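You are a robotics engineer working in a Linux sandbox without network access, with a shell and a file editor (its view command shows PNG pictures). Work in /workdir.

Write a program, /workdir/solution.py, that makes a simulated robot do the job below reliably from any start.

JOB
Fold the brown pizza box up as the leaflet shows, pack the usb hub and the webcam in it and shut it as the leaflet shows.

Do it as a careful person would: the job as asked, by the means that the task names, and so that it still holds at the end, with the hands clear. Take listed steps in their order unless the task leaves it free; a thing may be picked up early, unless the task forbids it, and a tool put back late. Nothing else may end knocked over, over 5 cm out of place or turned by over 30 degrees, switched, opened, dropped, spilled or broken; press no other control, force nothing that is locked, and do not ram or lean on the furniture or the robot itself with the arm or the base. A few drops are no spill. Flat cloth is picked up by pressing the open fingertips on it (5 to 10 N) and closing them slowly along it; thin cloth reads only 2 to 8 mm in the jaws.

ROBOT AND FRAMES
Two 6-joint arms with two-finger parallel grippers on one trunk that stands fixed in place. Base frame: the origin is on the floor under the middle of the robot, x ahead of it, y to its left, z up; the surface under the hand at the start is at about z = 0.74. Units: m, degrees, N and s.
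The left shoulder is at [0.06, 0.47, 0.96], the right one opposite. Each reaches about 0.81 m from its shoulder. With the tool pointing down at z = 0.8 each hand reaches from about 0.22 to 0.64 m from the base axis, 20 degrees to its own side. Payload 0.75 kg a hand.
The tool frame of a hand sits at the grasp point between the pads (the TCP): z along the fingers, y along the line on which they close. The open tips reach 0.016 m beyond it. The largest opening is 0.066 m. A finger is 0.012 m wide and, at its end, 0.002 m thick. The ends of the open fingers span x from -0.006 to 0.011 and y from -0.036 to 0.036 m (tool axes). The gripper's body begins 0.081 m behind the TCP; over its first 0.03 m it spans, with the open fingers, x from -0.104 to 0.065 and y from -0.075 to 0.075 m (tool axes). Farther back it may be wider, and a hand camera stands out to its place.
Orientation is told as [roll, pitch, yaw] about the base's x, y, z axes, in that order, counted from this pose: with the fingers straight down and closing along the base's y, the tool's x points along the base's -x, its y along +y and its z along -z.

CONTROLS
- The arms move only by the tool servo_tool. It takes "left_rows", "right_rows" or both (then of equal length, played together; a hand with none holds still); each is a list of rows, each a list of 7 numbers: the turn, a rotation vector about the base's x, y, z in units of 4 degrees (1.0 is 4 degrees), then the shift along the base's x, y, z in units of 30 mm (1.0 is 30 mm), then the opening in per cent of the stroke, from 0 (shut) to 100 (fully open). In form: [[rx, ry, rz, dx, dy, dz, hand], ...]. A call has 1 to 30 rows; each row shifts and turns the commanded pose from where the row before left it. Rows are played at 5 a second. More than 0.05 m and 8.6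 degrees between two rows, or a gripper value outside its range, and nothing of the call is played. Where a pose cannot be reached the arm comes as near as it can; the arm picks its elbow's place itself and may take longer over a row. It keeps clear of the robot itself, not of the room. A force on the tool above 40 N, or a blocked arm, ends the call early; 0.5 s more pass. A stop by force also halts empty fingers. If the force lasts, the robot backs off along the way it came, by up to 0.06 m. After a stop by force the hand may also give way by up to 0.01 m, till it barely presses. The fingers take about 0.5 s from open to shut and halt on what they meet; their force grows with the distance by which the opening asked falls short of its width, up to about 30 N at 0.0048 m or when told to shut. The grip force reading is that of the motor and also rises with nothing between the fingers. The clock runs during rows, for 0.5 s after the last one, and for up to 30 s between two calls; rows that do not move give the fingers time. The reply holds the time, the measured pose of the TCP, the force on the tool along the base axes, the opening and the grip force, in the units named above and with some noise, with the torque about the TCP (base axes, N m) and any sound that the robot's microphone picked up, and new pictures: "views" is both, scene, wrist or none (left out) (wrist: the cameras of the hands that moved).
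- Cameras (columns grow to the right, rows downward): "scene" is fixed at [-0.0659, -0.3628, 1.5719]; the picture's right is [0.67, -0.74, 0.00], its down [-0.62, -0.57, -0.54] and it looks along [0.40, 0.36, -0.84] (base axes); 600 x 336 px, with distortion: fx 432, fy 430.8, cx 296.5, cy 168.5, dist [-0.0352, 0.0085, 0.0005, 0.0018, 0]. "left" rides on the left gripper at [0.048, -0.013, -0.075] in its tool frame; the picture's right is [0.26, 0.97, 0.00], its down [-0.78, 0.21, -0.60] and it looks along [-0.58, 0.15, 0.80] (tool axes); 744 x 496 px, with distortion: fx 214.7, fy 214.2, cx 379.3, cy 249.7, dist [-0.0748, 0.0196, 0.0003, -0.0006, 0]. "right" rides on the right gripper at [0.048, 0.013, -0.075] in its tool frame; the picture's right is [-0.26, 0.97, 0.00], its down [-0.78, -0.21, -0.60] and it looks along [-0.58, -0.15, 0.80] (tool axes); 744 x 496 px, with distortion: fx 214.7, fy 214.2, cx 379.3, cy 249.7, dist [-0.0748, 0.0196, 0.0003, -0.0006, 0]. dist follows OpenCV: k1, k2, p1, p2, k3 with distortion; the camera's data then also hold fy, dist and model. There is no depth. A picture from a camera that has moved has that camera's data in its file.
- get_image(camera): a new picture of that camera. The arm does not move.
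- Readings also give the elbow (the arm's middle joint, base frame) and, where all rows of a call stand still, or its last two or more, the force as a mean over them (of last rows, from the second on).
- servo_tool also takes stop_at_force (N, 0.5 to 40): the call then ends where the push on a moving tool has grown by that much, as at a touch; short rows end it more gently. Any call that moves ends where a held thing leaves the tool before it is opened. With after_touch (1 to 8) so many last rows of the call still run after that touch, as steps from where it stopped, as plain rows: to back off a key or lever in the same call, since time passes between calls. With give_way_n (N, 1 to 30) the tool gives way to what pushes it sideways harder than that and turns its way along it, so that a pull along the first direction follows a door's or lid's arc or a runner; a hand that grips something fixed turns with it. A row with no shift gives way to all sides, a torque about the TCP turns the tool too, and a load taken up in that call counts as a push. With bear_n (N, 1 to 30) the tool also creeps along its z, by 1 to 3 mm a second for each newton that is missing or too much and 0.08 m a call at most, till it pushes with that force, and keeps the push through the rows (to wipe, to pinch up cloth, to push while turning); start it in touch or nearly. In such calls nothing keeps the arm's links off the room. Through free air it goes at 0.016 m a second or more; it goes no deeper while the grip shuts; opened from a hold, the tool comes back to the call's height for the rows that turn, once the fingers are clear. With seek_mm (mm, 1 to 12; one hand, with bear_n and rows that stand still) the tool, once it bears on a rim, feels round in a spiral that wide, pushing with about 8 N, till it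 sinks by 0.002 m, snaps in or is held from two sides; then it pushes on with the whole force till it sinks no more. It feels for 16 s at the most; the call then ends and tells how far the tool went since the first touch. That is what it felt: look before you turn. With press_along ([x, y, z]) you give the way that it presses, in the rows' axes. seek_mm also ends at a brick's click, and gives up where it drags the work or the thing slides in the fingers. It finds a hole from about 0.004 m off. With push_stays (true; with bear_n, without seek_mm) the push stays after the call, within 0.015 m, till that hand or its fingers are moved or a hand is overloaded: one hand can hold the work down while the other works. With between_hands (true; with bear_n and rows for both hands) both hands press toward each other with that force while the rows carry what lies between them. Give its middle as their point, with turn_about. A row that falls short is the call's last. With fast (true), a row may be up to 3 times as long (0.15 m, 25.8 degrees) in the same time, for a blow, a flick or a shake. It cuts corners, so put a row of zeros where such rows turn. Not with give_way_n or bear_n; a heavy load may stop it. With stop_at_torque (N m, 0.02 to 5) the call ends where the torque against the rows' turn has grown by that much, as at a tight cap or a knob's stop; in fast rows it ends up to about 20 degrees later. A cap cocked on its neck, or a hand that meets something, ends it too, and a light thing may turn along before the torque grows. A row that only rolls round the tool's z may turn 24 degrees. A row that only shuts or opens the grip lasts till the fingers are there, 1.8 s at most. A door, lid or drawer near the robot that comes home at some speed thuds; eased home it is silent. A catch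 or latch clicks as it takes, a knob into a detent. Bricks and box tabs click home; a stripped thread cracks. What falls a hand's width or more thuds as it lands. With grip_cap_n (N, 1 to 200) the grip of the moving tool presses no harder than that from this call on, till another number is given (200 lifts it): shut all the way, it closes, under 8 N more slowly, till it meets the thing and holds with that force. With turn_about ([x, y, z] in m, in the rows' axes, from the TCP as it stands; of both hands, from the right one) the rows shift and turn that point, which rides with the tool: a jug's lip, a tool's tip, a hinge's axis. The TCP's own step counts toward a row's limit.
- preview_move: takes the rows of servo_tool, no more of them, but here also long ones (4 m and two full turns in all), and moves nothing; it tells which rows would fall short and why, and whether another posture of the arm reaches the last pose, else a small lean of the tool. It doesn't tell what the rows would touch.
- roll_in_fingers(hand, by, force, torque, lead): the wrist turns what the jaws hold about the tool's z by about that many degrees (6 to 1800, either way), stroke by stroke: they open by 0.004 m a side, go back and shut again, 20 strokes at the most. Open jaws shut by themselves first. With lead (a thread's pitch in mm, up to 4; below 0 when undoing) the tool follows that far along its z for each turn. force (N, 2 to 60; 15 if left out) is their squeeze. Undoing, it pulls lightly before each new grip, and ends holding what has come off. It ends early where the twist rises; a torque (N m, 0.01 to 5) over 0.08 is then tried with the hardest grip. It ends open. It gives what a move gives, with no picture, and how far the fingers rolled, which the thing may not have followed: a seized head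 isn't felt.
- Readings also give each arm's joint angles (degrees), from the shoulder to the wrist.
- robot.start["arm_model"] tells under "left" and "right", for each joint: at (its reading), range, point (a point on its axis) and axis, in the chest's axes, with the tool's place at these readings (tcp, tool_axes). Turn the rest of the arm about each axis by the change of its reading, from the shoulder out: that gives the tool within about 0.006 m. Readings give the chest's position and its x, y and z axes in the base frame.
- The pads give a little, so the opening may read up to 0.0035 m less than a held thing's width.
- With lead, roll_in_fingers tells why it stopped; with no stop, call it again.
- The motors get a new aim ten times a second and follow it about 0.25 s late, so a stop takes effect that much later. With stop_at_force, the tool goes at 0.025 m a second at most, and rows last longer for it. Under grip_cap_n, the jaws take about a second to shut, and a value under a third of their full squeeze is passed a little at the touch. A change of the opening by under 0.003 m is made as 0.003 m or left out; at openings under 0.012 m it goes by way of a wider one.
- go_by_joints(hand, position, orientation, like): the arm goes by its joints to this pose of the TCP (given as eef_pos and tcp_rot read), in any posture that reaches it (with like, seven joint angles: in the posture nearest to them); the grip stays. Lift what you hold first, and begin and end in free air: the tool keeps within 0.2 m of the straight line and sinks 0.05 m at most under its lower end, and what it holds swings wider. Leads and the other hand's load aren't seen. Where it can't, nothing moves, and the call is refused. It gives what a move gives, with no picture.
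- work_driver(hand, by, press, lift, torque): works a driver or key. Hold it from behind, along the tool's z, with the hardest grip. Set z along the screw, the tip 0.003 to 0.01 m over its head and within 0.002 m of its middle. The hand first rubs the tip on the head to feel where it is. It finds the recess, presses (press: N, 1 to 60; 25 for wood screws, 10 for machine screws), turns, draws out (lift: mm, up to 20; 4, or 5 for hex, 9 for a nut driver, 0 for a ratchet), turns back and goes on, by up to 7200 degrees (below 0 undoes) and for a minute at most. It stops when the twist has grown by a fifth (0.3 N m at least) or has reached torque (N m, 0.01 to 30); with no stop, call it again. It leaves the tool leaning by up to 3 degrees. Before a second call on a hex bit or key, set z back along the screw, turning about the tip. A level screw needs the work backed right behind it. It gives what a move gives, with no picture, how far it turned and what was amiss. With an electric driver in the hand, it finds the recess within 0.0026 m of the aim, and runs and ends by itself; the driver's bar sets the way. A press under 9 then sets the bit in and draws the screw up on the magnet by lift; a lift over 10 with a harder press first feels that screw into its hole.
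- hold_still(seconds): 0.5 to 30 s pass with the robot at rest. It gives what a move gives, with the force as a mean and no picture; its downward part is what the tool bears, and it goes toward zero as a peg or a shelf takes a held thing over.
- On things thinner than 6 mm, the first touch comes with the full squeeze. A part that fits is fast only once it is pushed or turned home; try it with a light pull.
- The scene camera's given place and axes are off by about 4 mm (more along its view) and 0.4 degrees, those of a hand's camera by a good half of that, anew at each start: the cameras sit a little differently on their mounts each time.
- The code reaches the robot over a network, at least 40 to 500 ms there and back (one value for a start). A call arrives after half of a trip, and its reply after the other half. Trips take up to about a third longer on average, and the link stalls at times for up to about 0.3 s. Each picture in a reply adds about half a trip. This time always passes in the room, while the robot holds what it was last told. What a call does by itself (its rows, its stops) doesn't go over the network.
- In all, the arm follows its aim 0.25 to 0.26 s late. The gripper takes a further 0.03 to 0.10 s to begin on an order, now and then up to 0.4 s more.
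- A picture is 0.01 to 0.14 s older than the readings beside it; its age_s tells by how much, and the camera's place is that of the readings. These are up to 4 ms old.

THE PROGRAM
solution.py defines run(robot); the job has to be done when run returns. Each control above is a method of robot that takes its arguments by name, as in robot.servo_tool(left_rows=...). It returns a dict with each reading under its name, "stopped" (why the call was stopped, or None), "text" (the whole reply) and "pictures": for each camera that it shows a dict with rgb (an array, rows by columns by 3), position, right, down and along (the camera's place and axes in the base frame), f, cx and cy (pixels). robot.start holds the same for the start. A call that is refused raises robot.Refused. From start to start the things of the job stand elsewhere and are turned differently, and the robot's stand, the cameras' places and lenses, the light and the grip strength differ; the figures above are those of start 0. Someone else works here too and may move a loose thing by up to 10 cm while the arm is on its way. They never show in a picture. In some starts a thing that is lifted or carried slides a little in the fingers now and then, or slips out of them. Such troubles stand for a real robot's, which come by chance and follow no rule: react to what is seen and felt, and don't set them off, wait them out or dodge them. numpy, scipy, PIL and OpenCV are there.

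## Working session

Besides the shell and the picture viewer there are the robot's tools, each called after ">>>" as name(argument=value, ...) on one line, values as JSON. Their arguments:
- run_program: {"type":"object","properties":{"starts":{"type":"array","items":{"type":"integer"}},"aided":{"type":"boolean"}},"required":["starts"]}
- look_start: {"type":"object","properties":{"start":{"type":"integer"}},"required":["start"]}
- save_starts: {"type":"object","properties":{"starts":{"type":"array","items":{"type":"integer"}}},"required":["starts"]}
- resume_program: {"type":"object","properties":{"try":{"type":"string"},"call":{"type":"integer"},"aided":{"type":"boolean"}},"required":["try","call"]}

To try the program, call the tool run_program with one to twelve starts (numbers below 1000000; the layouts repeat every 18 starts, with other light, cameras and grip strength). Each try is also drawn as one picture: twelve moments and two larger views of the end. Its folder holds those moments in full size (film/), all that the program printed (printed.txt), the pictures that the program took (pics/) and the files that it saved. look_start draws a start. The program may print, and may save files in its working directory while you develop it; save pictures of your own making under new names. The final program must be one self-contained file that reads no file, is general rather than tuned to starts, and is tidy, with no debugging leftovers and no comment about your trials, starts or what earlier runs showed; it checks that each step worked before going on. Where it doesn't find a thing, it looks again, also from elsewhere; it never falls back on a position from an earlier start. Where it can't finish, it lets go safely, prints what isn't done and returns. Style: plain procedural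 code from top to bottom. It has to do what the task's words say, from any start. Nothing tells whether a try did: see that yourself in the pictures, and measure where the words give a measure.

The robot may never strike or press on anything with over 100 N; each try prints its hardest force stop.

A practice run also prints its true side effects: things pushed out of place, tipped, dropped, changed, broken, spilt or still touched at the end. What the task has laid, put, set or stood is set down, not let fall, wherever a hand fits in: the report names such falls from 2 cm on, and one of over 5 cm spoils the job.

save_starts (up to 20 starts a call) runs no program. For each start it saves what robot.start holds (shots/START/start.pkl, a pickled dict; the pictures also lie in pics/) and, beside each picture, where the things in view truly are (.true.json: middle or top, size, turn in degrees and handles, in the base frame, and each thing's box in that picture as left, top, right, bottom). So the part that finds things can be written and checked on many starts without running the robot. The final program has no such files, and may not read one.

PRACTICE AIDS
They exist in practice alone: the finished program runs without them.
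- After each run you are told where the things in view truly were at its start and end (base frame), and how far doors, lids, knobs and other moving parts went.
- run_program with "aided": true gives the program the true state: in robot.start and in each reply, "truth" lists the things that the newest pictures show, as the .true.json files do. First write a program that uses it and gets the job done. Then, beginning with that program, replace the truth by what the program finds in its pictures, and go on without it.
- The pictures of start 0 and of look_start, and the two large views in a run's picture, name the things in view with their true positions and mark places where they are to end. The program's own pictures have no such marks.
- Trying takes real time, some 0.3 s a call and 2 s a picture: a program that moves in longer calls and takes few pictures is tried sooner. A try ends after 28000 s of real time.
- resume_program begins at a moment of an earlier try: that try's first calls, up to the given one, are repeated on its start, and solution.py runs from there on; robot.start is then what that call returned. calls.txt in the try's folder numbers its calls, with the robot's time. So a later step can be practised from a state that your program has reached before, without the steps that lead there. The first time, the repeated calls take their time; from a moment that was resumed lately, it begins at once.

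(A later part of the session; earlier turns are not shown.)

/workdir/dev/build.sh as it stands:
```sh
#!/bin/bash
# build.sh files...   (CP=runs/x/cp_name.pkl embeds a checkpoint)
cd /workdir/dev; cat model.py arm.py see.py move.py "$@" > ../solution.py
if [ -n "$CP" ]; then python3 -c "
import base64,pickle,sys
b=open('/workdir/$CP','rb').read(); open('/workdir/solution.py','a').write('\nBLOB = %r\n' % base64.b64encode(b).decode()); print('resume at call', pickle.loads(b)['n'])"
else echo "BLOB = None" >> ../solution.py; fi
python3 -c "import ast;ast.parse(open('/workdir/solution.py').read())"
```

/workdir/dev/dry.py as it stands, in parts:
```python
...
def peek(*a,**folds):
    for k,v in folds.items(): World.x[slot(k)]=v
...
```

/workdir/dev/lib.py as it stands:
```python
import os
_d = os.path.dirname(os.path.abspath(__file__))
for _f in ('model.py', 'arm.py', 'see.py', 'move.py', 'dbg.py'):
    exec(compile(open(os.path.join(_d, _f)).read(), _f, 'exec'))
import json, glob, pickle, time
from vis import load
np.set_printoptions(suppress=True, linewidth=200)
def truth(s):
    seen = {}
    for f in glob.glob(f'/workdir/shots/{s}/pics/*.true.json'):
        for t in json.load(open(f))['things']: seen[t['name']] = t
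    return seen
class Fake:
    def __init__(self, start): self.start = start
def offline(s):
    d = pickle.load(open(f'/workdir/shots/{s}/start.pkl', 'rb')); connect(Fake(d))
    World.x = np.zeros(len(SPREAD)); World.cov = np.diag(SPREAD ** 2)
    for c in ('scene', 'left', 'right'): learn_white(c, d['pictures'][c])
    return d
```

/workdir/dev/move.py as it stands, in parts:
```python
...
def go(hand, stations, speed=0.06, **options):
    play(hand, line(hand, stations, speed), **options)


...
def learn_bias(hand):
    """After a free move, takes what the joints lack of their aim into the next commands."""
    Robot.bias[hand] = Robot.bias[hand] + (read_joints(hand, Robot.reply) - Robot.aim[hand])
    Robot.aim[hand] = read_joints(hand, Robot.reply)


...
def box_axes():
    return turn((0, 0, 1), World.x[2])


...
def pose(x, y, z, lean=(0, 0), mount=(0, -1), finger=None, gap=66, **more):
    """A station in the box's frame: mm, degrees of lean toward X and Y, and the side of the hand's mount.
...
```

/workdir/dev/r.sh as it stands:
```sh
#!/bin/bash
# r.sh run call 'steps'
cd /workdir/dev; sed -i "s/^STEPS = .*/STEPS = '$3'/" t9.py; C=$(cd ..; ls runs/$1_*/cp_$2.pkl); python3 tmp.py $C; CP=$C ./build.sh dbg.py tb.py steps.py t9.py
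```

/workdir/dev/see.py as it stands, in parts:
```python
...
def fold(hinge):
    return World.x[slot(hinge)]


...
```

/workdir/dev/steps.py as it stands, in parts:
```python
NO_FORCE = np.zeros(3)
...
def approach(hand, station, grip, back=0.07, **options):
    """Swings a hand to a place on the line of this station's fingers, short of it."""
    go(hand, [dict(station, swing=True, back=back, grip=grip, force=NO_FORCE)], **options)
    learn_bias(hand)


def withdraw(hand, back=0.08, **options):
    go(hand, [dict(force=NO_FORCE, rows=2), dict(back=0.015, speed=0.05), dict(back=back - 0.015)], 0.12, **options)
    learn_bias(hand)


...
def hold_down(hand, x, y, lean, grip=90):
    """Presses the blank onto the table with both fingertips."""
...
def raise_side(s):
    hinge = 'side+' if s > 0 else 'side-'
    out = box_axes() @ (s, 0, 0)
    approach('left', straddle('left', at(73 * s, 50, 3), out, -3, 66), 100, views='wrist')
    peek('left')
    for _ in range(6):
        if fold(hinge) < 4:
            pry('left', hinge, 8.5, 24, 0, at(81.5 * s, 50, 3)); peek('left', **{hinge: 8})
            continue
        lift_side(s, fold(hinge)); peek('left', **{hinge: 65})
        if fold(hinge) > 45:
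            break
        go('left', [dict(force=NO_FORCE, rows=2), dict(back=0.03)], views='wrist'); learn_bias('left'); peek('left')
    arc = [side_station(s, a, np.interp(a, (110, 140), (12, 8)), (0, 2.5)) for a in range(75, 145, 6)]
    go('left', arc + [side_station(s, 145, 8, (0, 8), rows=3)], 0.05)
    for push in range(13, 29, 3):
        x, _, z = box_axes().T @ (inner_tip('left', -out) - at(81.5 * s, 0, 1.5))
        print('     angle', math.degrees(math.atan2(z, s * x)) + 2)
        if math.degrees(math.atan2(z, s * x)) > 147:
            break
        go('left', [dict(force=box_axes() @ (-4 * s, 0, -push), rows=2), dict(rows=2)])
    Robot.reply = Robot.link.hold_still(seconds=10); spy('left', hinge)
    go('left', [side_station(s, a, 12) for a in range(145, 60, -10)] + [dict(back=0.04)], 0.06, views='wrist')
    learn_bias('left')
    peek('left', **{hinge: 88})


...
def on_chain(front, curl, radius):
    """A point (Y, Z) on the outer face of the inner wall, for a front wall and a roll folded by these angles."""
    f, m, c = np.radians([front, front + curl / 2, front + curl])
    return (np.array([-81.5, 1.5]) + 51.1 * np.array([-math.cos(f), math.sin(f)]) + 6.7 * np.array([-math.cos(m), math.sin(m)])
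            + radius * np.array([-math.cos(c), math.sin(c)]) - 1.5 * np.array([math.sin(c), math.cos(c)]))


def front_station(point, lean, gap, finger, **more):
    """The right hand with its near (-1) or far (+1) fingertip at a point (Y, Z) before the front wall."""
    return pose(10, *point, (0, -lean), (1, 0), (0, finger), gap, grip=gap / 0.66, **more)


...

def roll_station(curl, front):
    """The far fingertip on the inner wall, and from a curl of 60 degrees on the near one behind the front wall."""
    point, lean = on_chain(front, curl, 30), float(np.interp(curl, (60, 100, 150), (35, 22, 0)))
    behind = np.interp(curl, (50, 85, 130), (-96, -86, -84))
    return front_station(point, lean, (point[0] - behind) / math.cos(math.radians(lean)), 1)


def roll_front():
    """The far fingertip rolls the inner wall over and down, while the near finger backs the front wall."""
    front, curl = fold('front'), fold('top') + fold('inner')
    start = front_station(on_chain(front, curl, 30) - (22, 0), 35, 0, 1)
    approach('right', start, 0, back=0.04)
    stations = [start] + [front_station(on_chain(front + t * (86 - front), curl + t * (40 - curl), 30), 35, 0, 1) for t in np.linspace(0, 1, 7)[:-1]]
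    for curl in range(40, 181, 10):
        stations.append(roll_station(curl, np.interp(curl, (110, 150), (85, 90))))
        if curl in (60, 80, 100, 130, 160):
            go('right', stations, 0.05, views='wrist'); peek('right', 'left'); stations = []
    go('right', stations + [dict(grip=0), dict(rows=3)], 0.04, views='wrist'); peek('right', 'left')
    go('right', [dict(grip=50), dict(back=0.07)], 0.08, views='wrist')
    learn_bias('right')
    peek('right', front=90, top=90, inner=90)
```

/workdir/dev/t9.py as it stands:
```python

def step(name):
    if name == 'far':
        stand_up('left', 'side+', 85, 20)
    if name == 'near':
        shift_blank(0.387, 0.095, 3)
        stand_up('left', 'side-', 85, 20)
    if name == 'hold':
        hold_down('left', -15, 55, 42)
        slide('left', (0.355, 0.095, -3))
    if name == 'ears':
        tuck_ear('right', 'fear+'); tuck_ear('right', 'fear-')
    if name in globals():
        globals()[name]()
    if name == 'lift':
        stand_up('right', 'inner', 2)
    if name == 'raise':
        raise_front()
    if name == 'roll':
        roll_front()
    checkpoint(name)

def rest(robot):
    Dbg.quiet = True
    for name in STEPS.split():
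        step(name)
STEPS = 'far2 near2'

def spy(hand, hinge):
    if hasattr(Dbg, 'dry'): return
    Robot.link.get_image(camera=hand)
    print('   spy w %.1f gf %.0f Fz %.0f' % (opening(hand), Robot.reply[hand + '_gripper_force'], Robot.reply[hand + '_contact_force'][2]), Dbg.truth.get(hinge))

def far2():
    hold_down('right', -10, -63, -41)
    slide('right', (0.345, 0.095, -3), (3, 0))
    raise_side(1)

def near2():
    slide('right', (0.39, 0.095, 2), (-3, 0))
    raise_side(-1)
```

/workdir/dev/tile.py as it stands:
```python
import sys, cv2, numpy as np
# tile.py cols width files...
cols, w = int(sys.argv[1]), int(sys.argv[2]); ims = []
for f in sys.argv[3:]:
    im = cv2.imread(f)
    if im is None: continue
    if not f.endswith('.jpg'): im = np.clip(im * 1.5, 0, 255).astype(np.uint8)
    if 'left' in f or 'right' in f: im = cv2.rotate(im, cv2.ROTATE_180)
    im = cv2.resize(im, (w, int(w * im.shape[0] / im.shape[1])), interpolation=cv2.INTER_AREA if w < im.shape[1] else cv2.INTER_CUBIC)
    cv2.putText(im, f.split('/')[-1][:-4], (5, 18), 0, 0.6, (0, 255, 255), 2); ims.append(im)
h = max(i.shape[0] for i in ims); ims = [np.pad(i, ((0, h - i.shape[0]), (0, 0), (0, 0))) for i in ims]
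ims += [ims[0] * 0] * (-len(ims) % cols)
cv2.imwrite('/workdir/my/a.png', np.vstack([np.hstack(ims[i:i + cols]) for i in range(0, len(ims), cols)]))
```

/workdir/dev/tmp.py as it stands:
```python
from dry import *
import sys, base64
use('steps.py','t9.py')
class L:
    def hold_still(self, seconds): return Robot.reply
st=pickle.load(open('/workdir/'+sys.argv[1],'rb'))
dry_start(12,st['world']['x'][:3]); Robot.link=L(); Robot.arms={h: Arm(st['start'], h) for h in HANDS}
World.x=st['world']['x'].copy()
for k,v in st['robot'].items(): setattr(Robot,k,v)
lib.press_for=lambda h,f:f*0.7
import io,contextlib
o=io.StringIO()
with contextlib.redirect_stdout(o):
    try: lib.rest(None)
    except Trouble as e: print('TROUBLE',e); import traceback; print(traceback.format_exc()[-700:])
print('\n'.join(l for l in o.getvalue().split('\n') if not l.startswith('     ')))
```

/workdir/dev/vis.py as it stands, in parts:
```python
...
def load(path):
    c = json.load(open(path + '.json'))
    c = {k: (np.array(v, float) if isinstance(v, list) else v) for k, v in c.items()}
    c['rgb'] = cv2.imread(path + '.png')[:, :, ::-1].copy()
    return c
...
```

>>> resume_program(try="014_start12", call=7, aided=true)

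```text
start 12: the program ran to its end; ended at 178 s after 55 calls; force stops 0; side effects: kit is still touched; picture: runs/044_start12/film.png
truly, at the start (base frame, m): brown pizza box middle [0.358, 0.087, 0.741], turned -5.0 degrees; usb hub middle [0.35, -0.286, 0.748], turned -26.0 degrees; brown pizza box inside top [0.358, 0.088, 0.743], turned -5.0 degrees; webcam middle [0.286, -0.18, 0.749], turned -42.0 degrees; brown pizza box front wall middle [0.349, -0.02, 0.741], turned to -0.0 degrees (shut 90.0, open 0.0); brown pizza box left side middle [0.251, 0.096, 0.741], turned to -0.0 degrees (shut 90.0, open 0.0); brown pizza box wall top middle [0.346, -0.049, 0.741], turned to -0.0 degrees (shut 90.0, open 0.0); brown pizza box right side middle [0.465, 0.077, 0.741], turned to -0.0 degrees (shut 90.0, open 0.0); brown pizza box left front ear middle [0.242, -0.011, 0.741], turned to -0.0 degrees (shut 90.0, open 0.0); brown pizza box inner wall middle [0.344, -0.077, 0.741], turned to -0.0 degrees (shut 90.0, open 0.0); brown pizza box back wall middle [0.368, 0.194, 0.741], turned to -0.0 degrees (shut 90.0, open 0.0); brown pizza box right front ear middle [0.455, -0.03, 0.741], turned to -0.0 degrees (shut 90.0, open 0.0); brown pizza box left back ear middle [0.261, 0.202, 0.741], turned to 0.0 degrees (shut 90.0, open 0.0); brown pizza box right back ear middle [0.474, 0.184, 0.741], turned to 0.0 degrees (shut 90.0, open 0.0); hard disk middle [0.405, -0.398, 0.789], turned -90.0 degrees; leaflet middle [0.625, 0.015, 0.873], turned -89.0 degrees
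truly, at the end (base frame, m): brown pizza box middle [0.387, 0.096, 0.741], turned 0.0 degrees; usb hub middle [0.35, -0.286, 0.748], turned -26.0 degrees; brown pizza box inside top [0.387, 0.098, 0.743], turned 0.0 degrees; webcam middle [0.286, -0.18, 0.749], turned -42.0 degrees; brown pizza box front wall middle [0.386, -0.011, 0.742], turned to 0.4 degrees (shut 90.0, open 0.0); brown pizza box wall top middle [0.386, -0.04, 0.742], turned to -0.0 degrees (shut 90.0, open 0.0); brown pizza box left side middle [0.304, 0.096, 0.767], turned to 87.1 degrees (shut 90.0, open 0.0); brown pizza box left back ear middle [0.298, 0.203, 0.767], turned to -12.2 degrees (shut 90.0, open 0.0); brown pizza box inner wall middle [0.386, -0.069, 0.742], turned to -0.0 degrees (shut 90.0, open 0.0); brown pizza box left front ear middle [0.297, -0.01, 0.767], turned to -13.0 degrees (shut 90.0, open 0.0); brown pizza box right front ear middle [0.485, -0.005, 0.768], turned to -41.1 degrees (shut 90.0, open 0.0); brown pizza box right side middle [0.466, 0.096, 0.767], turned to 94.1 degrees (shut 90.0, open 0.0); brown pizza box back wall middle [0.387, 0.203, 0.742], turned to 0.1 degrees (shut 90.0, open 0.0); brown pizza box left lid wing middle [0.291, 0.309, 0.742], turned to 0.1 degrees (shut 90.0, open 0.0); brown pizza box right back ear middle [0.486, 0.195, 0.768], turned to -41.1 degrees (shut 90.0, open 0.0); brown pizza box lid middle [0.388, 0.305, 0.742], turned to -0.1 degrees (shut 90.0, open 0.0)
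truly, parts that move: brown pizza box front wall turns from 90 (shut) to 0 (open) degrees: -0 at the start, -0 to 0.4 on the way, 0.4 at the end; brown pizza box left side turns from 90 (shut) to 0 (open) degrees: -0 at the start, -0 to 146.3 on the way, 87.1 at the end; brown pizza box wall top turns from 90 (shut) to 0 (open) degrees: -0 at the start, -0 to -0 on the way, -0 at the end; brown pizza box right side turns from 90 (shut) to 0 (open) degrees: -0 at the start, -0 to 159.5 on the way, 94.1 at the end; brown pizza box left front ear turns from 90 (shut) to 0 (open) degrees: -0 at the start, -27.9 to 0.4 on the way, -13 at the end; brown pizza box inner wall turns from 90 (shut) to 0 (open) degrees: -0 at the start, -0 to -0 on the way, -0 at the end; brown pizza box back wall turns from 90 (shut) to 0 (open) degrees: -0 at the start, -0.2 to 0.2 on the way, 0.1 at the end; brown pizza box right front ear turns from 90 (shut) to 0 (open) degrees: -0 at the start, -73.8 to 0.3 on the way, -41.1 at the end
  #8 look 7 r 219/653 box (344 118 -6) T  
  #10 look 8 r 153/691 box (344 102 -4) T  
  #11 look 9 r 151/683 box (344 95 -4) T  
  #13 look 10 l 186/430 box (343 94 -4) T  
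     landed 8.8 of 8.5
     felt 22 press 11
     meet 59.8 opening 53.9
  #19 look 11 l 192/432 box (342 93 -3) T  side+ 4
  #20 look 12 l 156/417 box (338 92 -0) T  side+ 62
     angle 139.3733656289703
     angle 142.7070161188644
     angle 145.82594525785822
     angle 148.80449963212664
     angle 153.7593769396143
   spy w 66.1 gf 0 Fz 9 159.5
  #28 look 13 l 208/432 box (337 93 0) T  side+ 95 fear+ -41 bear+ -41
== checkpoint far2 at call 28
  #29 look 14 r 143/660 box (379 102 1) T  side+ 94 fear+ -41 bear+ -41
  #30 look 15 r 142/659 box (384 98 2) T  side+ 94 fear+ -41 bear+ -41
  #31 look 16 r 132/655 box (387 96 2) T  side+ 94 fear+ -41 bear+ -41
  #33 look 17 l 152/406 box (387 94 1) T  side+ 94 fear+ -41 bear+ -41
     landed 7.7 of 8.5
     felt 24 press 11
     meet 58.7 opening 59.4
  #39 look 18 l 141/391 box (386 93 1) T  side+ 94 fear+ -41 bear+ -41
     landed 7.8 of 8.5
     felt 25 press 11
     meet 58.9 opening 53.1
  #45 look 19 l 132/388 box (385 93 1) T  side+ 94 fear+ -41 bear+ -41
     landed 6.7 of 8.5
     felt 24 press 11
     meet 57.8 opening 51.9
  #51 look 20 l 133/394 box (385 93 1) T  side+ 94 fear+ -41 bear+ -41 side- 8
  #52 look 21 l 130/381 box (386 93 -0) T  side+ 94 fear+ -41 bear+ -41 side- 65
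     angle 141.0136562766112
     angle 143.23936254542878
     angle 144.17901910065777
     angle 145.04070492098293
     angle 145.29828183074122
     angle 145.86758351240894
   spy w 66.1 gf 1 Fz 31 146.3
  #62 look 22 l 152/420 box (386 93 -1) T  side+ 94 fear+ -41 bear+ -41 side- 87 fear- -13 bear- -12
== checkpoint near2 at call 62
```

```bash
cd /workdir/dev; python3 - <<'E'
s=open('steps.py').read()
s=s.replace("""        if math.degrees(math.atan2(z, s * x)) > 147:
            break
""","""        if math.degrees(math.atan2(z, s * x)) > 145:
            go('left', [dict(force=box_axes() @ (-4 * s, 0, 4 - push), rows=2)])
            break
""")
open('steps.py','w').write(s)
s=open('t9.py').read()
s=s.replace("""        hold_down('left', -15, 55, 42)
""","""        withdraw('right')
        hold_down('left', -15, 55, 42)
""")
open('t9.py','w').write(s)
E
./r.sh 044 near2 'hold ears lift raise roll'
```

```text
hold     hands 47 table 27 platform 67 leaflet 67 body-box 18 bend 31 elbow 83 limit 21 calls 6
ears     hands 15 table 51 platform 25 leaflet 36 body-box 15 bend 20 elbow 60 limit 17 calls 14
lift     hands 63 table 63 platform 47 leaflet 86 body-box 29 bend 35 elbow 37 limit 2 [r(-0 -153 13)(60 68 37 -14 100 62)] calls 21
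raise    hands 68 table 58 platform 103 leaflet 83 body-box 74 bend 26 elbow 74 limit 31 calls 24
roll     hands 45 table 98 platform 113 leaflet 96 body-box 34 bend 29 elbow 44 limit 10 calls 32

resume at call 62
```

>>> resume_program(try="044_start12", call=62, aided=true)

```text
start 12: the program ran to its end; ended at 284 s after 38 calls; force stops 0; side effects: kit is still touched; picture: runs/045_start12/film.png
truly, at the start (base frame, m): brown pizza box middle [0.358, 0.087, 0.741], turned -5.0 degrees; usb hub middle [0.35, -0.286, 0.748], turned -26.0 degrees; brown pizza box inside top [0.358, 0.088, 0.743], turned -5.0 degrees; webcam middle [0.286, -0.18, 0.749], turned -42.0 degrees; brown pizza box front wall middle [0.349, -0.02, 0.741], turned to -0.0 degrees (shut 90.0, open 0.0); brown pizza box left side middle [0.251, 0.096, 0.741], turned to -0.0 degrees (shut 90.0, open 0.0); brown pizza box wall top middle [0.346, -0.049, 0.741], turned to -0.0 degrees (shut 90.0, open 0.0); brown pizza box right side middle [0.465, 0.077, 0.741], turned to -0.0 degrees (shut 90.0, open 0.0); brown pizza box left front ear middle [0.242, -0.011, 0.741], turned to -0.0 degrees (shut 90.0, open 0.0); brown pizza box inner wall middle [0.344, -0.077, 0.741], turned to -0.0 degrees (shut 90.0, open 0.0); brown pizza box back wall middle [0.368, 0.194, 0.741], turned to -0.0 degrees (shut 90.0, open 0.0); brown pizza box right front ear middle [0.455, -0.03, 0.741], turned to -0.0 degrees (shut 90.0, open 0.0); brown pizza box left back ear middle [0.261, 0.202, 0.741], turned to 0.0 degrees (shut 90.0, open 0.0); brown pizza box right back ear middle [0.474, 0.184, 0.741], turned to 0.0 degrees (shut 90.0, open 0.0); hard disk middle [0.405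, -0.398, 0.789], turned -90.0 degrees; leaflet middle [0.625, 0.015, 0.873], turned -89.0 degrees
truly, at the end (base frame, m): brown pizza box middle [0.347, 0.102, 0.741], turned -3.0 degrees; usb hub middle [0.35, -0.286, 0.748], turned -26.0 degrees; brown pizza box inside top [0.347, 0.104, 0.743], turned -3.0 degrees; webcam middle [0.286, -0.18, 0.749], turned -42.0 degrees; brown pizza box inner wall middle [0.342, 0.009, 0.804], turned to 32.5 degrees (shut 90.0, open 0.0); brown pizza box back wall middle [0.354, 0.209, 0.742], turned to 0.2 degrees (shut 90.0, open 0.0); brown pizza box wall top middle [0.341, -0.011, 0.785], turned to 54.9 degrees (shut 90.0, open 0.0); brown pizza box left back ear middle [0.27, 0.213, 0.767], turned to -3.0 degrees (shut 90.0, open 0.0); brown pizza box front wall middle [0.341, 0.004, 0.761], turned to 51.0 degrees (shut 90.0, open 0.0); brown pizza box right front ear middle [0.395, 0.019, 0.767], turned to 87.4 degrees (shut 90.0, open 0.0); brown pizza box left side middle [0.265, 0.107, 0.767], turned to 87.4 degrees (shut 90.0, open 0.0); brown pizza box left front ear middle [0.289, 0.025, 0.768], turned to 85.2 degrees (shut 90.0, open 0.0); brown pizza box right back ear middle [0.449, 0.199, 0.767], turned to -29.5 degrees (shut 90.0, open 0.0); brown pizza box right side middle [0.429, 0.097, 0.767], turned to 90.2 degrees (shut 90.0, open 0.0); brown pizza box lid middle [0.36, 0.311, 0.742], turned to -0.2 degrees (shut 90.0, open 0.0); brown pizza box left lid wing middle [0.264, 0.32, 0.742], turned to 0.1 degrees (shut 90.0, open 0.0)
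truly, parts that move: brown pizza box front wall turns from 90 (shut) to 0 (open) degrees: -0 at the start, -0.3 to 90.6 on the way, 51 at the end; brown pizza box left side turns from 90 (shut) to 0 (open) degrees: -0 at the start, -0 to 146.3 on the way, 87.4 at the end; brown pizza box wall top turns from 90 (shut) to 0 (open) degrees: -0 at the start, -0.1 to 97.6 on the way, 54.9 at the end; brown pizza box right side turns from 90 (shut) to 0 (open) degrees: -0 at the start, -0 to 159.5 on the way, 90.2 at the end; brown pizza box left front ear turns from 90 (shut) to 0 (open) degrees: -0 at the start, -27.9 to 157.8 on the way, 85.2 at the end; brown pizza box inner wall turns from 90 (shut) to 0 (open) degrees: -0 at the start, -0 to 64.4 on the way, 32.5 at the end; brown pizza box back wall turns from 90 (shut) to 0 (open) degrees: -0 at the start, -0.4 to 0.2 on the way, 0.2 at the end; brown pizza box right front ear turns from 90 (shut) to 0 (open) degrees: -0 at the start, -73.8 to 154.9 on the way, 87.4 at the end
  #65 look 23 l 141/531 box (412 89 -6) T  side+ 94 fear+ -41 bear+ -19 side- 87 fear- -13 bear- -3
  #67 look 24 l 121/499 box (363 92 -4) T  side+ 94 fear+ -41 bear+ -29 side- 87 fear- -13 bear- -3
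  #68 look 25 l 116/501 box (354 95 -3) T  side+ 94 fear+ -41 bear+ -29 side- 87 fear- -13 bear- -3
== checkpoint hold at call 69
  #70 look 26 r 157/642 box (352 97 -3) T  side+ 94 fear+ -41 bear+ -29 side- 87 fear- -13? bear- -3
  #72 look 27 r 28/481 box (350 97 -3) T  side+ 87 fear+ 155 bear+ -29 side- 87 fear- -13 bear- -3
  #73 look 28 r 119/495 box (350 99 -3) T  side+ 90 fear+ 83 bear+ -29 side- 87 fear- -13 bear- -3
  #74 look 29 r 237/667 box (349 99 -3) T  side+ 90 fear+ 83 bear+ -29 side- 87 fear- -13 bear- -3
  #75 look 30 r 7/482 box (348 100 -3) T  side+ 90 fear+ 83 bear+ -29 side- 85 fear- 158 bear- -3
  #76 look 31 r 140/575 box (349 101 -4) T  side+ 90 fear+ 83 bear+ -30 side- 85 fear- 84 bear- -3
== checkpoint ears at call 76
  #77 look 32 r 78/278 box (349 101 -3) T  side+ 90 fear+ 83 bear+ -30 side- 85 fear- 84 bear- -3
     landed 8.5 of 8.5
     felt 20 press 12
     meet 57.3 opening 51.3
  #83 look 33 r 59/258 box (349 101 -3) T  inner 5 side+ 90 fear+ 83 bear+ -30 side- 85 fear- 84 bear- -3
== checkpoint lift at call 83
  #85 look 34 r 153/404 box (349 102 -3) T  front 84 top 8 inner 15 side+ 87 fear+ 89 bear+ -30 side- 84 fear- 88 bear- -3
  #86 look 35 r 160/488 box (349 102 -3) T  front 41 inner 8 side+ 87 fear+ 83 bear+ -30 side- 84 fear- 84 bear- -3
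== checkpoint raise at call 86
  #89 look 36 rl 173/844 box (349 102 -3) T  front 90 top 26 inner 21 side+ 86 fear+ 90 bear+ -30 side- 83 fear- 92 bear- -3
  #91 look 37 rl 155/880 box (349 102 -3) T  front 91 top 47 inner 21 side+ 86 fear+ 92 bear+ -30 side- 83 fear- 95 bear- -3
  #93 look 38 rl 126/911 box (349 102 -3) T  front 91 top 68 inner 20 side+ 87 fear+ 94 bear+ -30 side- 85 fear- 98 bear- -3
  #95 look 39 rl 139/764 box (349 101 -3) T  front 89 top 97 inner 22 side+ 90 fear+ 91 bear+ -30 side- 90 fear- 91 bear- -3
  #97 look 40 rl 104/697 box (348 101 -3) T  front 89 top 98 inner 52 side+ 90 fear+ 90 bear+ -30 side- 90 fear- 90 bear- -3
  #99 look 41 rl 99/646 box (348 101 -3) T  front 89 top 96 inner 64 side+ 90 fear+ 90 bear+ -30 side- 90 fear- 90 bear- -3
  #100 look 42 r 82/305 box (348 102 -4) T  front 51 top 55 inner 32 side+ 90 fear+ 87 bear+ -30 side- 87 fear- 85 bear- -3
== checkpoint roll at call 100
```

```bash
cd /workdir/dev; python3 rd.py 045 92 100 | cut -c1-150; ls ../runs/045_start12/pics | tail -8; python3 tile.py 2 800 ../runs/045_start12/v040_left.jpg ../runs/045_start12/v041_left.jpg ../runs/045_start12/v040_right.jpg ../runs/045_start12/v041_right.jpg
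```

```text
92 274s r (11 -69 50) miss (1 -1 0) lean (-1 -22) w 37 gf 1 F (-5 -9 6) cmd (0 0 0) 
   look 38 (349 102 -3) {'top': 68, 'inner': 20, 'front': 91, 'fear+': 94, 'bear-': -3, 'fear-': 98, 'side-': 85, 'side+': 87, 'bear+': -30}
94 277s r (11 -70 39) miss (1 -1 3) lean (-1 -9) w 32 gf 0 F (-6 -10 7) cmd (0 0 0) 
   look 39 (349 101 -3) {'top': 97, 'inner': 22, 'front': 89, 'fear+': 91, 'bear-': -3, 'fear-': 91, 'side-': 90, 'side+': 90, 'bear+': -30}
96 279s r (11 -72 34) miss (1 2 8) lean (-1 -1) w 20 gf 3 F (8 15 5) cmd (0 0 0) 
   look 40 (348 101 -3) {'top': 98, 'inner': 52, 'front': 89, 'fear+': 90, 'fear-': 90, 'bear-': -3, 'side-': 90, 'side+': 90, 'bear+': -30}
98 282s r (11 -75 33) miss (1 4 11) lean (-1 -1) w 15 gf 33 F (5 8 6) cmd (0 0 0) 
   look 41 (348 101 -3) {'top': 96, 'inner': 64, 'front': 89, 'fear+': 90, 'fear-': 90, 'bear-': -3, 'side-': 90, 'side+': 90, 'bear+': -30}
100 284s r (9 -83 82) miss (-1 -5 -10) lean (0 1) w 33 gf 0 F (-0 0 -4) cmd (0 0 0) 
   look 42 (348 102 -4) {'inner': 32, 'top': 55, 'bear-': -3, 'front': 51, 'fear+': 87, 'side-': 87, 'fear-': 85, 'bear+': -30, 'side+': 90}
129_left.json
129_left.png
130_right.json
130_right.png
132_left.json
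132_left.png
133_right.json
133_right.png
```

View /workdir/my/a.png

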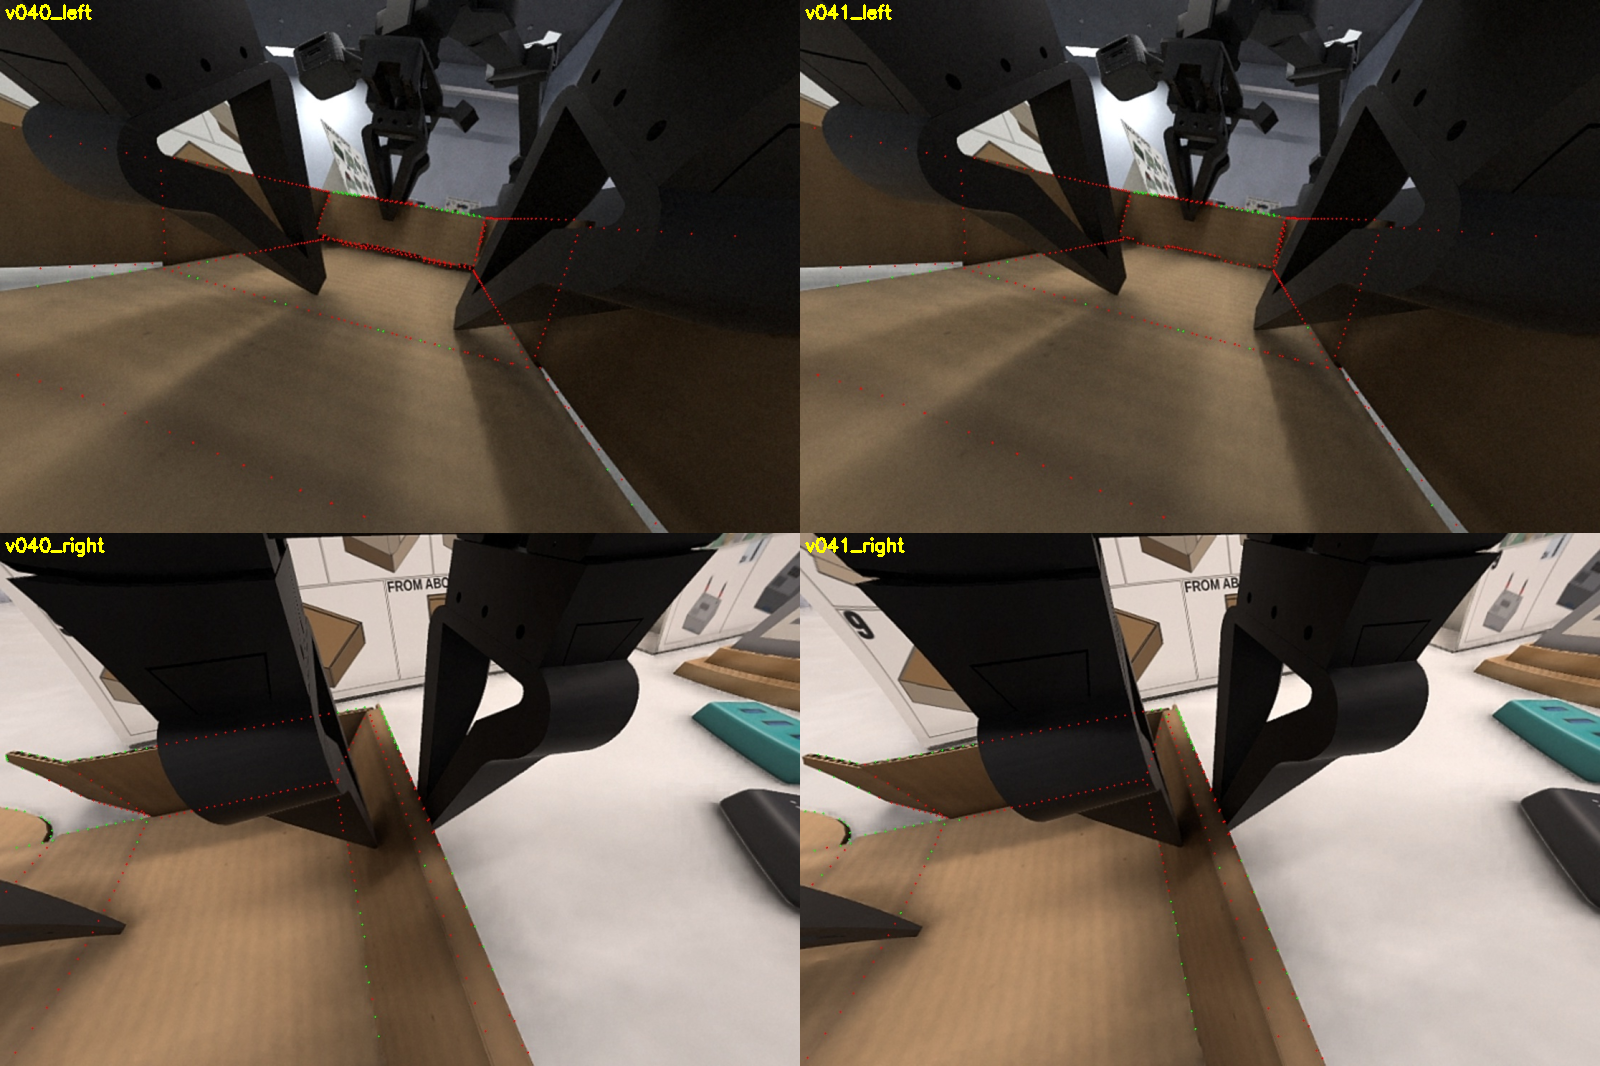

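```bash
cd /workdir/dev; python3 - <<'E'
s=open('steps.py').read()
a=s.index('def roll_station')
s=s[:a]+'''def roll_station(curl, front):
    """The far fingertip on the inner wall, and from a curl of 60 degrees on the near one behind the front wall."""
    point, lean = on_chain(front, curl, 42), float(np.interp(curl, (60, 100, 150), (35, 24, 0)))
    behind = np.interp(curl, (50, 85, 130), (-98, -88, -85))
    push = (0, 0, -4 * max(0, math.sin(math.radians(curl))))
    return front_station(point, lean, min(66, (point[0] - behind) / math.cos(math.radians(lean))), 1, force=push)


def roll_front():
    """The far fingertip rolls the inner wall over and down, while the near finger backs the front wall."""
    front, curl = fold('front'), fold('top') + fold('inner')
    start = front_station(on_chain(front, curl, 40) - (22, 0), 35, 0, 1)
    approach('right', start, 0, back=0.04)
    stations = [start] + [front_station(on_chain(front + t * (88 - front), curl + t * (40 - curl), 40), 35, 0, 1) for t in np.linspace(0, 1, 7)[:-1]]
    for curl in range(40, 161, 10):
        stations.append(roll_station(curl, 89))
        if curl in (100, 130, 160):
            go('right', stations, 0.05, views='wrist'); peek('right'); stations = []
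    go('right', [dict(front_station((-78, 11), 0, 0, 1), force=NO_FORCE, rows=3), dict(rows=3)], 0.04, views='wrist'); peek('right')
    go('right', [dict(grip=50, rows=2), dict(back=0.07)], 0.08, views='wrist')
    learn_bias('right')
    peek('right', front=90, top=90, inner=90)
'''
open('steps.py','w').write(s)
E
./r.sh 045 raise 'roll'
```

```text
roll     hands 47 table 96 platform 105 leaflet 94 body-box 21 bend 29 elbow 41 limit 7 calls 6

resume at call 86
```

>>> resume_program(try="045_start12", call=86, aided=true)

```text
start 12: the program ran to its end; ended at 280 s after 6 calls; force stops 0; side effects: kit is still touched; picture: runs/046_start12/film.png
truly, at the start (base frame, m): brown pizza box middle [0.358, 0.087, 0.741], turned -5.0 degrees; usb hub middle [0.35, -0.286, 0.748], turned -26.0 degrees; brown pizza box inside top [0.358, 0.088, 0.743], turned -5.0 degrees; webcam middle [0.286, -0.18, 0.749], turned -42.0 degrees; brown pizza box front wall middle [0.349, -0.02, 0.741], turned to -0.0 degrees (shut 90.0, open 0.0); brown pizza box left side middle [0.251, 0.096, 0.741], turned to -0.0 degrees (shut 90.0, open 0.0); brown pizza box wall top middle [0.346, -0.049, 0.741], turned to -0.0 degrees (shut 90.0, open 0.0); brown pizza box right side middle [0.465, 0.077, 0.741], turned to -0.0 degrees (shut 90.0, open 0.0); brown pizza box left front ear middle [0.242, -0.011, 0.741], turned to -0.0 degrees (shut 90.0, open 0.0); brown pizza box inner wall middle [0.344, -0.077, 0.741], turned to -0.0 degrees (shut 90.0, open 0.0); brown pizza box back wall middle [0.368, 0.194, 0.741], turned to -0.0 degrees (shut 90.0, open 0.0); brown pizza box right front ear middle [0.455, -0.03, 0.741], turned to -0.0 degrees (shut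 90.0, open 0.0); brown pizza box left back ear middle [0.261, 0.202, 0.741], turned to 0.0 degrees (shut 90.0, open 0.0); brown pizza box right back ear middle [0.474, 0.184, 0.741], turned to 0.0 degrees (shut 90.0, open 0.0); hard disk middle [0.405, -0.398, 0.789], turned -90.0 degrees; leaflet middle [0.625, 0.015, 0.873], turned -89.0 degrees
truly, at the end (base frame, m): brown pizza box middle [0.348, 0.102, 0.741], turned -3.0 degrees; usb hub middle [0.35, -0.286, 0.748], turned -26.0 degrees; brown pizza box inside top [0.348, 0.104, 0.743], turned -3.0 degrees; webcam middle [0.286, -0.18, 0.749], turned -42.0 degrees; brown pizza box wall top middle [0.343, 0.024, 0.794], turned to 69.5 degrees (shut 90.0, open 0.0); brown pizza box back wall middle [0.354, 0.209, 0.741], turned to 0.2 degrees (shut 90.0, open 0.0); brown pizza box inner wall middle [0.343, 0.028, 0.77], turned to 108.7 degrees (shut 90.0, open 0.0); brown pizza box front wall middle [0.343, 0.02, 0.767], turned to 89.8 degrees (shut 90.0, open 0.0); brown pizza box left back ear middle [0.271, 0.213, 0.767], turned to -3.0 degrees (shut 90.0, open 0.0); brown pizza box left side middle [0.266, 0.107, 0.767], turned to 89.3 degrees (shut 90.0, open 0.0); brown pizza box right back ear middle [0.449, 0.199, 0.767], turned to -29.5 degrees (shut 90.0, open 0.0); brown pizza box right side middle [0.429, 0.097, 0.767], turned to 90.0 degrees (shut 90.0, open 0.0); brown pizza box lid middle [0.36, 0.311, 0.742], turned to -0.2 degrees (shut 90.0, open 0.0); brown pizza box left lid wing middle [0.263, 0.32, 0.742], turned to 0.1 degrees (shut 90.0, open 0.0); brown pizza box right lid wing middle [0.456, 0.309, 0.742], turned to 0.1 degrees (shut 90.0, open 0.0); brown pizza box lid flap middle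 [0.365, 0.408, 0.742], turned to 0.0 degrees (shut 90.0, open 0.0)
truly, parts that move: brown pizza box front wall turns from 90 (shut) to 0 (open) degrees: -0 at the start, -0.3 to 90.5 on the way, 89.8 at the end; brown pizza box left side turns from 90 (shut) to 0 (open) degrees: -0 at the start, -0 to 113.4 on the way, 89.3 at the end; brown pizza box wall top turns from 90 (shut) to 0 (open) degrees: -0 at the start, -0.1 to 97.5 on the way, 69.5 at the end; brown pizza box right side turns from 90 (shut) to 0 (open) degrees: -0 at the start, -0 to 94.1 on the way, 90 at the end; brown pizza box left front ear turns from 90 (shut) to 0 (open) degrees: -0 at the start, -13 to 157.8 on the way, 89.6 at the end; brown pizza box inner wall turns from 90 (shut) to 0 (open) degrees: -0 at the start, -0 to 110.6 on the way, 108.7 at the end; brown pizza box back wall turns from 90 (shut) to 0 (open) degrees: -0 at the start, -0.4 to 0.2 on the way, 0.2 at the end; brown pizza box right front ear turns from 90 (shut) to 0 (open) degrees: -0 at the start, -41.1 to 154.9 on the way, 89.6 at the end
  #88 look 36 r 111/384 box (349 102 -3) T  front 90 top 88 inner 22 side+ 89 fear+ 92 bear+ -30 side- 89 fear- 94 bear- -3
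  #89 look 37 r 53/268 box (348 101 -3) T  front 89 top 98 inner 40 side+ 90 fear+ 90 bear+ -30 side- 90 fear- 90 bear- -3
  #90 look 38 r 55/216 box (348 101 -4) T  front 89 top 97 inner 62 side+ 90 fear+ 90 bear+ -30 side- 90 fear- 90 bear- -3
  #91 look 39 r 52/234 box (348 101 -3) T  front 90 top 69 inner 111 side+ 90 fear+ 90 bear+ -30 side- 89 fear- 90 bear- -3
  #92 look 40 r 85/287 box (348 101 -3) T  front 90 top 70 inner 109 side+ 90 fear+ 90 bear+ -30 side- 89 fear- 90 bear- -3
== checkpoint roll at call 92
```

```bash
cd /workdir/dev
cat >> steps.py <<'E'


def press_roll():
    """Presses the rolled wall's top down till its tabs are home."""
    def spot():
        return pose(0, -76, 55, (0, -12), (0, 1))
    approach('right', spot(), 90, back=0.04, views='wrist')
    peek('right')
    go('right', [dict(spot(), back=0.008, speed=0.1), spot(), dict(force=(0, 0, -10), rows=3)], 0.04, views='wrist'); peek('right')
    go('right', [dict(force=(0, 0, -20), rows=3)], views='wrist'); peek('right')
    go('right', [dict(force=(0, 0, -26), rows=3)], views='wrist'); peek('right')
    withdraw('right', 0.04, views='wrist'); peek('right')
E
./r.sh 046 roll 'press_roll'
```

```text
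press_roll hands 29 table 125 platform 92 leaflet 132 body-box 92 bend 57 elbow 47 limit 16 calls 5

resume at call 92
```

>>> resume_program(try="046_start12", call=92, aided=true)

```text
start 12: the program ran to its end; ended at 292 s after 5 calls; force stops 0; side effects: kit is still touched; picture: runs/047_start12/film.png
truly, at the start (base frame, m): brown pizza box middle [0.358, 0.087, 0.741], turned -5.0 degrees; usb hub middle [0.35, -0.286, 0.748], turned -26.0 degrees; brown pizza box inside top [0.358, 0.088, 0.743], turned -5.0 degrees; webcam middle [0.286, -0.18, 0.749], turned -42.0 degrees; brown pizza box front wall middle [0.349, -0.02, 0.741], turned to -0.0 degrees (shut 90.0, open 0.0); brown pizza box left side middle [0.251, 0.096, 0.741], turned to -0.0 degrees (shut 90.0, open 0.0); brown pizza box wall top middle [0.346, -0.049, 0.741], turned to -0.0 degrees (shut 90.0, open 0.0); brown pizza box right side middle [0.465, 0.077, 0.741], turned to -0.0 degrees (shut 90.0, open 0.0); brown pizza box left front ear middle [0.242, -0.011, 0.741], turned to -0.0 degrees (shut 90.0, open 0.0); brown pizza box inner wall middle [0.344, -0.077, 0.741], turned to -0.0 degrees (shut 90.0, open 0.0); brown pizza box back wall middle [0.368, 0.194, 0.741], turned to -0.0 degrees (shut 90.0, open 0.0); brown pizza box right front ear middle [0.455, -0.03, 0.741], turned to -0.0 degrees (shut 90.0, open 0.0); brown pizza box left back ear middle [0.261, 0.202, 0.741], turned to 0.0 degrees (shut 90.0, open 0.0); brown pizza box right back ear middle [0.474, 0.184, 0.741], turned to 0.0 degrees (shut 90.0, open 0.0); hard disk middle [0.405, -0.398, 0.789], turned -90.0 degrees; leaflet middle [0.625, 0.015, 0.873], turned -89.0 degrees
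truly, at the end (base frame, m): brown pizza box middle [0.348, 0.102, 0.741], turned -3.0 degrees; usb hub middle [0.35, -0.286, 0.748], turned -26.0 degrees; brown pizza box inside top [0.348, 0.104, 0.743], turned -3.0 degrees; webcam middle [0.286, -0.18, 0.749], turned -42.0 degrees; brown pizza box back wall middle [0.354, 0.209, 0.741], turned to 0.2 degrees (shut 90.0, open 0.0); brown pizza box wall top middle [0.343, 0.024, 0.794], turned to 69.7 degrees (shut 90.0, open 0.0); brown pizza box left back ear middle [0.27, 0.213, 0.767], turned to -3.1 degrees (shut 90.0, open 0.0); brown pizza box inner wall middle [0.343, 0.028, 0.77], turned to 108.2 degrees (shut 90.0, open 0.0); brown pizza box front wall middle [0.343, 0.021, 0.767], turned to 89.8 degrees (shut 90.0, open 0.0); brown pizza box left side middle [0.266, 0.107, 0.767], turned to 89.1 degrees (shut 90.0, open 0.0); brown pizza box left front ear middle [0.291, 0.027, 0.767], turned to 89.6 degrees (shut 90.0, open 0.0); brown pizza box right front ear middle [0.395, 0.021, 0.767], turned to 89.6 degrees (shut 90.0, open 0.0); brown pizza box right back ear middle [0.449, 0.2, 0.767], turned to -29.5 degrees (shut 90.0, open 0.0); brown pizza box right side middle [0.429, 0.098, 0.767], turned to 90.0 degrees (shut 90.0, open 0.0); brown pizza box lid middle [0.359, 0.311, 0.742], turned to -0.2 degrees (shut 90.0, open 0.0); brown pizza box left lid wing middle [0.263, 0.32, 0.742], turned to 0.1 degrees (shut 90.0, open 0.0)
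truly, parts that move: brown pizza box front wall turns from 90 (shut) to 0 (open) degrees: -0 at the start, -0 to 90.5 on the way, 89.8 at the end; brown pizza box left side turns from 90 (shut) to 0 (open) degrees: -0 at the start, -0 to 90.2 on the way, 89.1 at the end; brown pizza box wall top turns from 90 (shut) to 0 (open) degrees: -0 at the start, -0 to 97.5 on the way, 69.7 at the end; brown pizza box right side turns from 90 (shut) to 0 (open) degrees: -0 at the start, -0 to 90 on the way, 90 at the end; brown pizza box left front ear turns from 90 (shut) to 0 (open) degrees: -0 at the start, -0 to 94 on the way, 89.6 at the end; brown pizza box inner wall turns from 90 (shut) to 0 (open) degrees: -0 at the start, -0 to 110.6 on the way, 108.2 at the end; brown pizza box back wall turns from 90 (shut) to 0 (open) degrees: -0 at the start, -0 to 0.2 on the way, 0.2 at the end; brown pizza box right front ear turns from 90 (shut) to 0 (open) degrees: -0 at the start, -0 to 91.8 on the way, 89.6 at the end
  #93 look 41 r 155/577 box (348 101 -3) T  front 90 top 70 inner 108 side+ 90 fear+ 90 bear+ -30 side- 89 fear- 90 bear- -3
  #94 look 42 r 152/577 box (348 102 -3) T  front 90 top 70 inner 108 side+ 90 fear+ 90 bear+ -30 side- 89 fear- 90 bear- -3
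  #95 look 43 r 153/577 box (348 102 -4) T  front 90 top 70 inner 108 side+ 90 fear+ 90 bear+ -30 side- 89 fear- 90 bear- -3
  #96 look 44 r 144/576 box (348 101 -4) T  front 90 top 70 inner 108 side+ 90 fear+ 90 bear+ -30 side- 89 fear- 90 bear- -3
  #97 look 45 r 149/580 box (348 101 -3) T  front 90 top 70 inner 108 side+ 90 fear+ 90 bear+ -30 side- 89 fear- 90 bear- -3
== checkpoint press_roll at call 97
```

```bash
cd /workdir/dev; python3 rd.py 046 89 92 | cut -c1-120; python3 - <<'E'
import pickle
d=pickle.load(open('/workdir/runs/046_start12/log.pkl','rb'))
for e in d['log']:
    if e['kind']=='move' and e['call']==91: print([l[:200] for l in e['reply']['text'].split('\n') if not l.startswith(('left','right','chest'))], [k for k in e['reply']])
E
cat >> t9.py <<'E'

def seat():
    B = box_axes()
    go('right', [dict(force=B @ (0, -10, 0), rows=3), dict(rows=2)], grip_cap_n=6, views='wrist'); peek('right')
    go('right', [dict(force=B @ (0, -10, -10), rows=3), dict(rows=2)], views='wrist'); peek('right')
    go('right', [dict(force=B @ (0, -14, -18), rows=3), dict(rows=2)], views='wrist'); peek('right')
    go('right', [dict(force=NO_FORCE, rows=2), dict(grip=50, rows=2), dict(back=0.07)], 0.08, views='wrist', grip_cap_n=200)
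    learn_bias('right'); peek('right')
E
./r.sh 046 91 'seat'
```

```text
89 273s r (8 -69 21) miss (-2 -5 -6) lean (-0 -9) w 44 gf 1 F (-5 -9 5) cmd (0 0 -3) 
   look 37 (348 101 -3) {'inner': 40, 'front': 89, 'top': 98, 'fear+': 90, 'fear-': 90, 'bear-': -3, 'side-': 90, 'side+
90 275s r (7 -72 16) miss (-3 0 1) lean (-1 0) w 26 gf 2 F (3 8 0) cmd (0 0 -1) 
   look 38 (348 101 -4) {'inner': 62, 'front': 89, 'top': 97, 'fear+': 90, 'fear-': 90, 'bear-': -3, 'side-': 90, 'side+
91 277s r (8 -77 17) miss (-2 1 6) lean (-1 0) w 8 gf 33 F (3 8 6) cmd (0 0 0) 
   look 39 (348 101 -3) {'inner': 111, 'front': 90, 'top': 69, 'fear+': 90, 'fear-': 90, 'bear-': -3, 'side-': 89, 'side
92 280s r (10 -86 71) miss (1 -7 -10) lean (-0 2) w 33 gf 0 F (0 1 -5) cmd (0 0 0) 
   look 40 (348 101 -3) {'top': 70, 'inner': 109, 'front': 90, 'bear-': -3, 'fear+': 90, 'fear-': 90, 'side-': 89, 'bear
['clock: 277.3'] ['stopped', 'text', 'clock', 'left_eef_pos', 'left_tcp_rot', 'left_contact_force', 'left_mean force', 'left_moment', 'left_gripper_width', 'left_gripper_force', 'left_joint angles', 'left_elbow', 'right_eef_pos', 'right_tcp_rot', 'right_contact_force', 'right_mean force', 'right_moment', 'right_gripper_width', 'right_gripper_force', 'right_joint angles', 'right_elbow', "right joints allow a turn about the tool's z of", 'chest position', 'chest axes', 'truth']
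seat     hands 47 table 96 platform 113 leaflet 95 body-box 42 bend 73 elbow 44 limit 10 calls 4

resume at call 91
```

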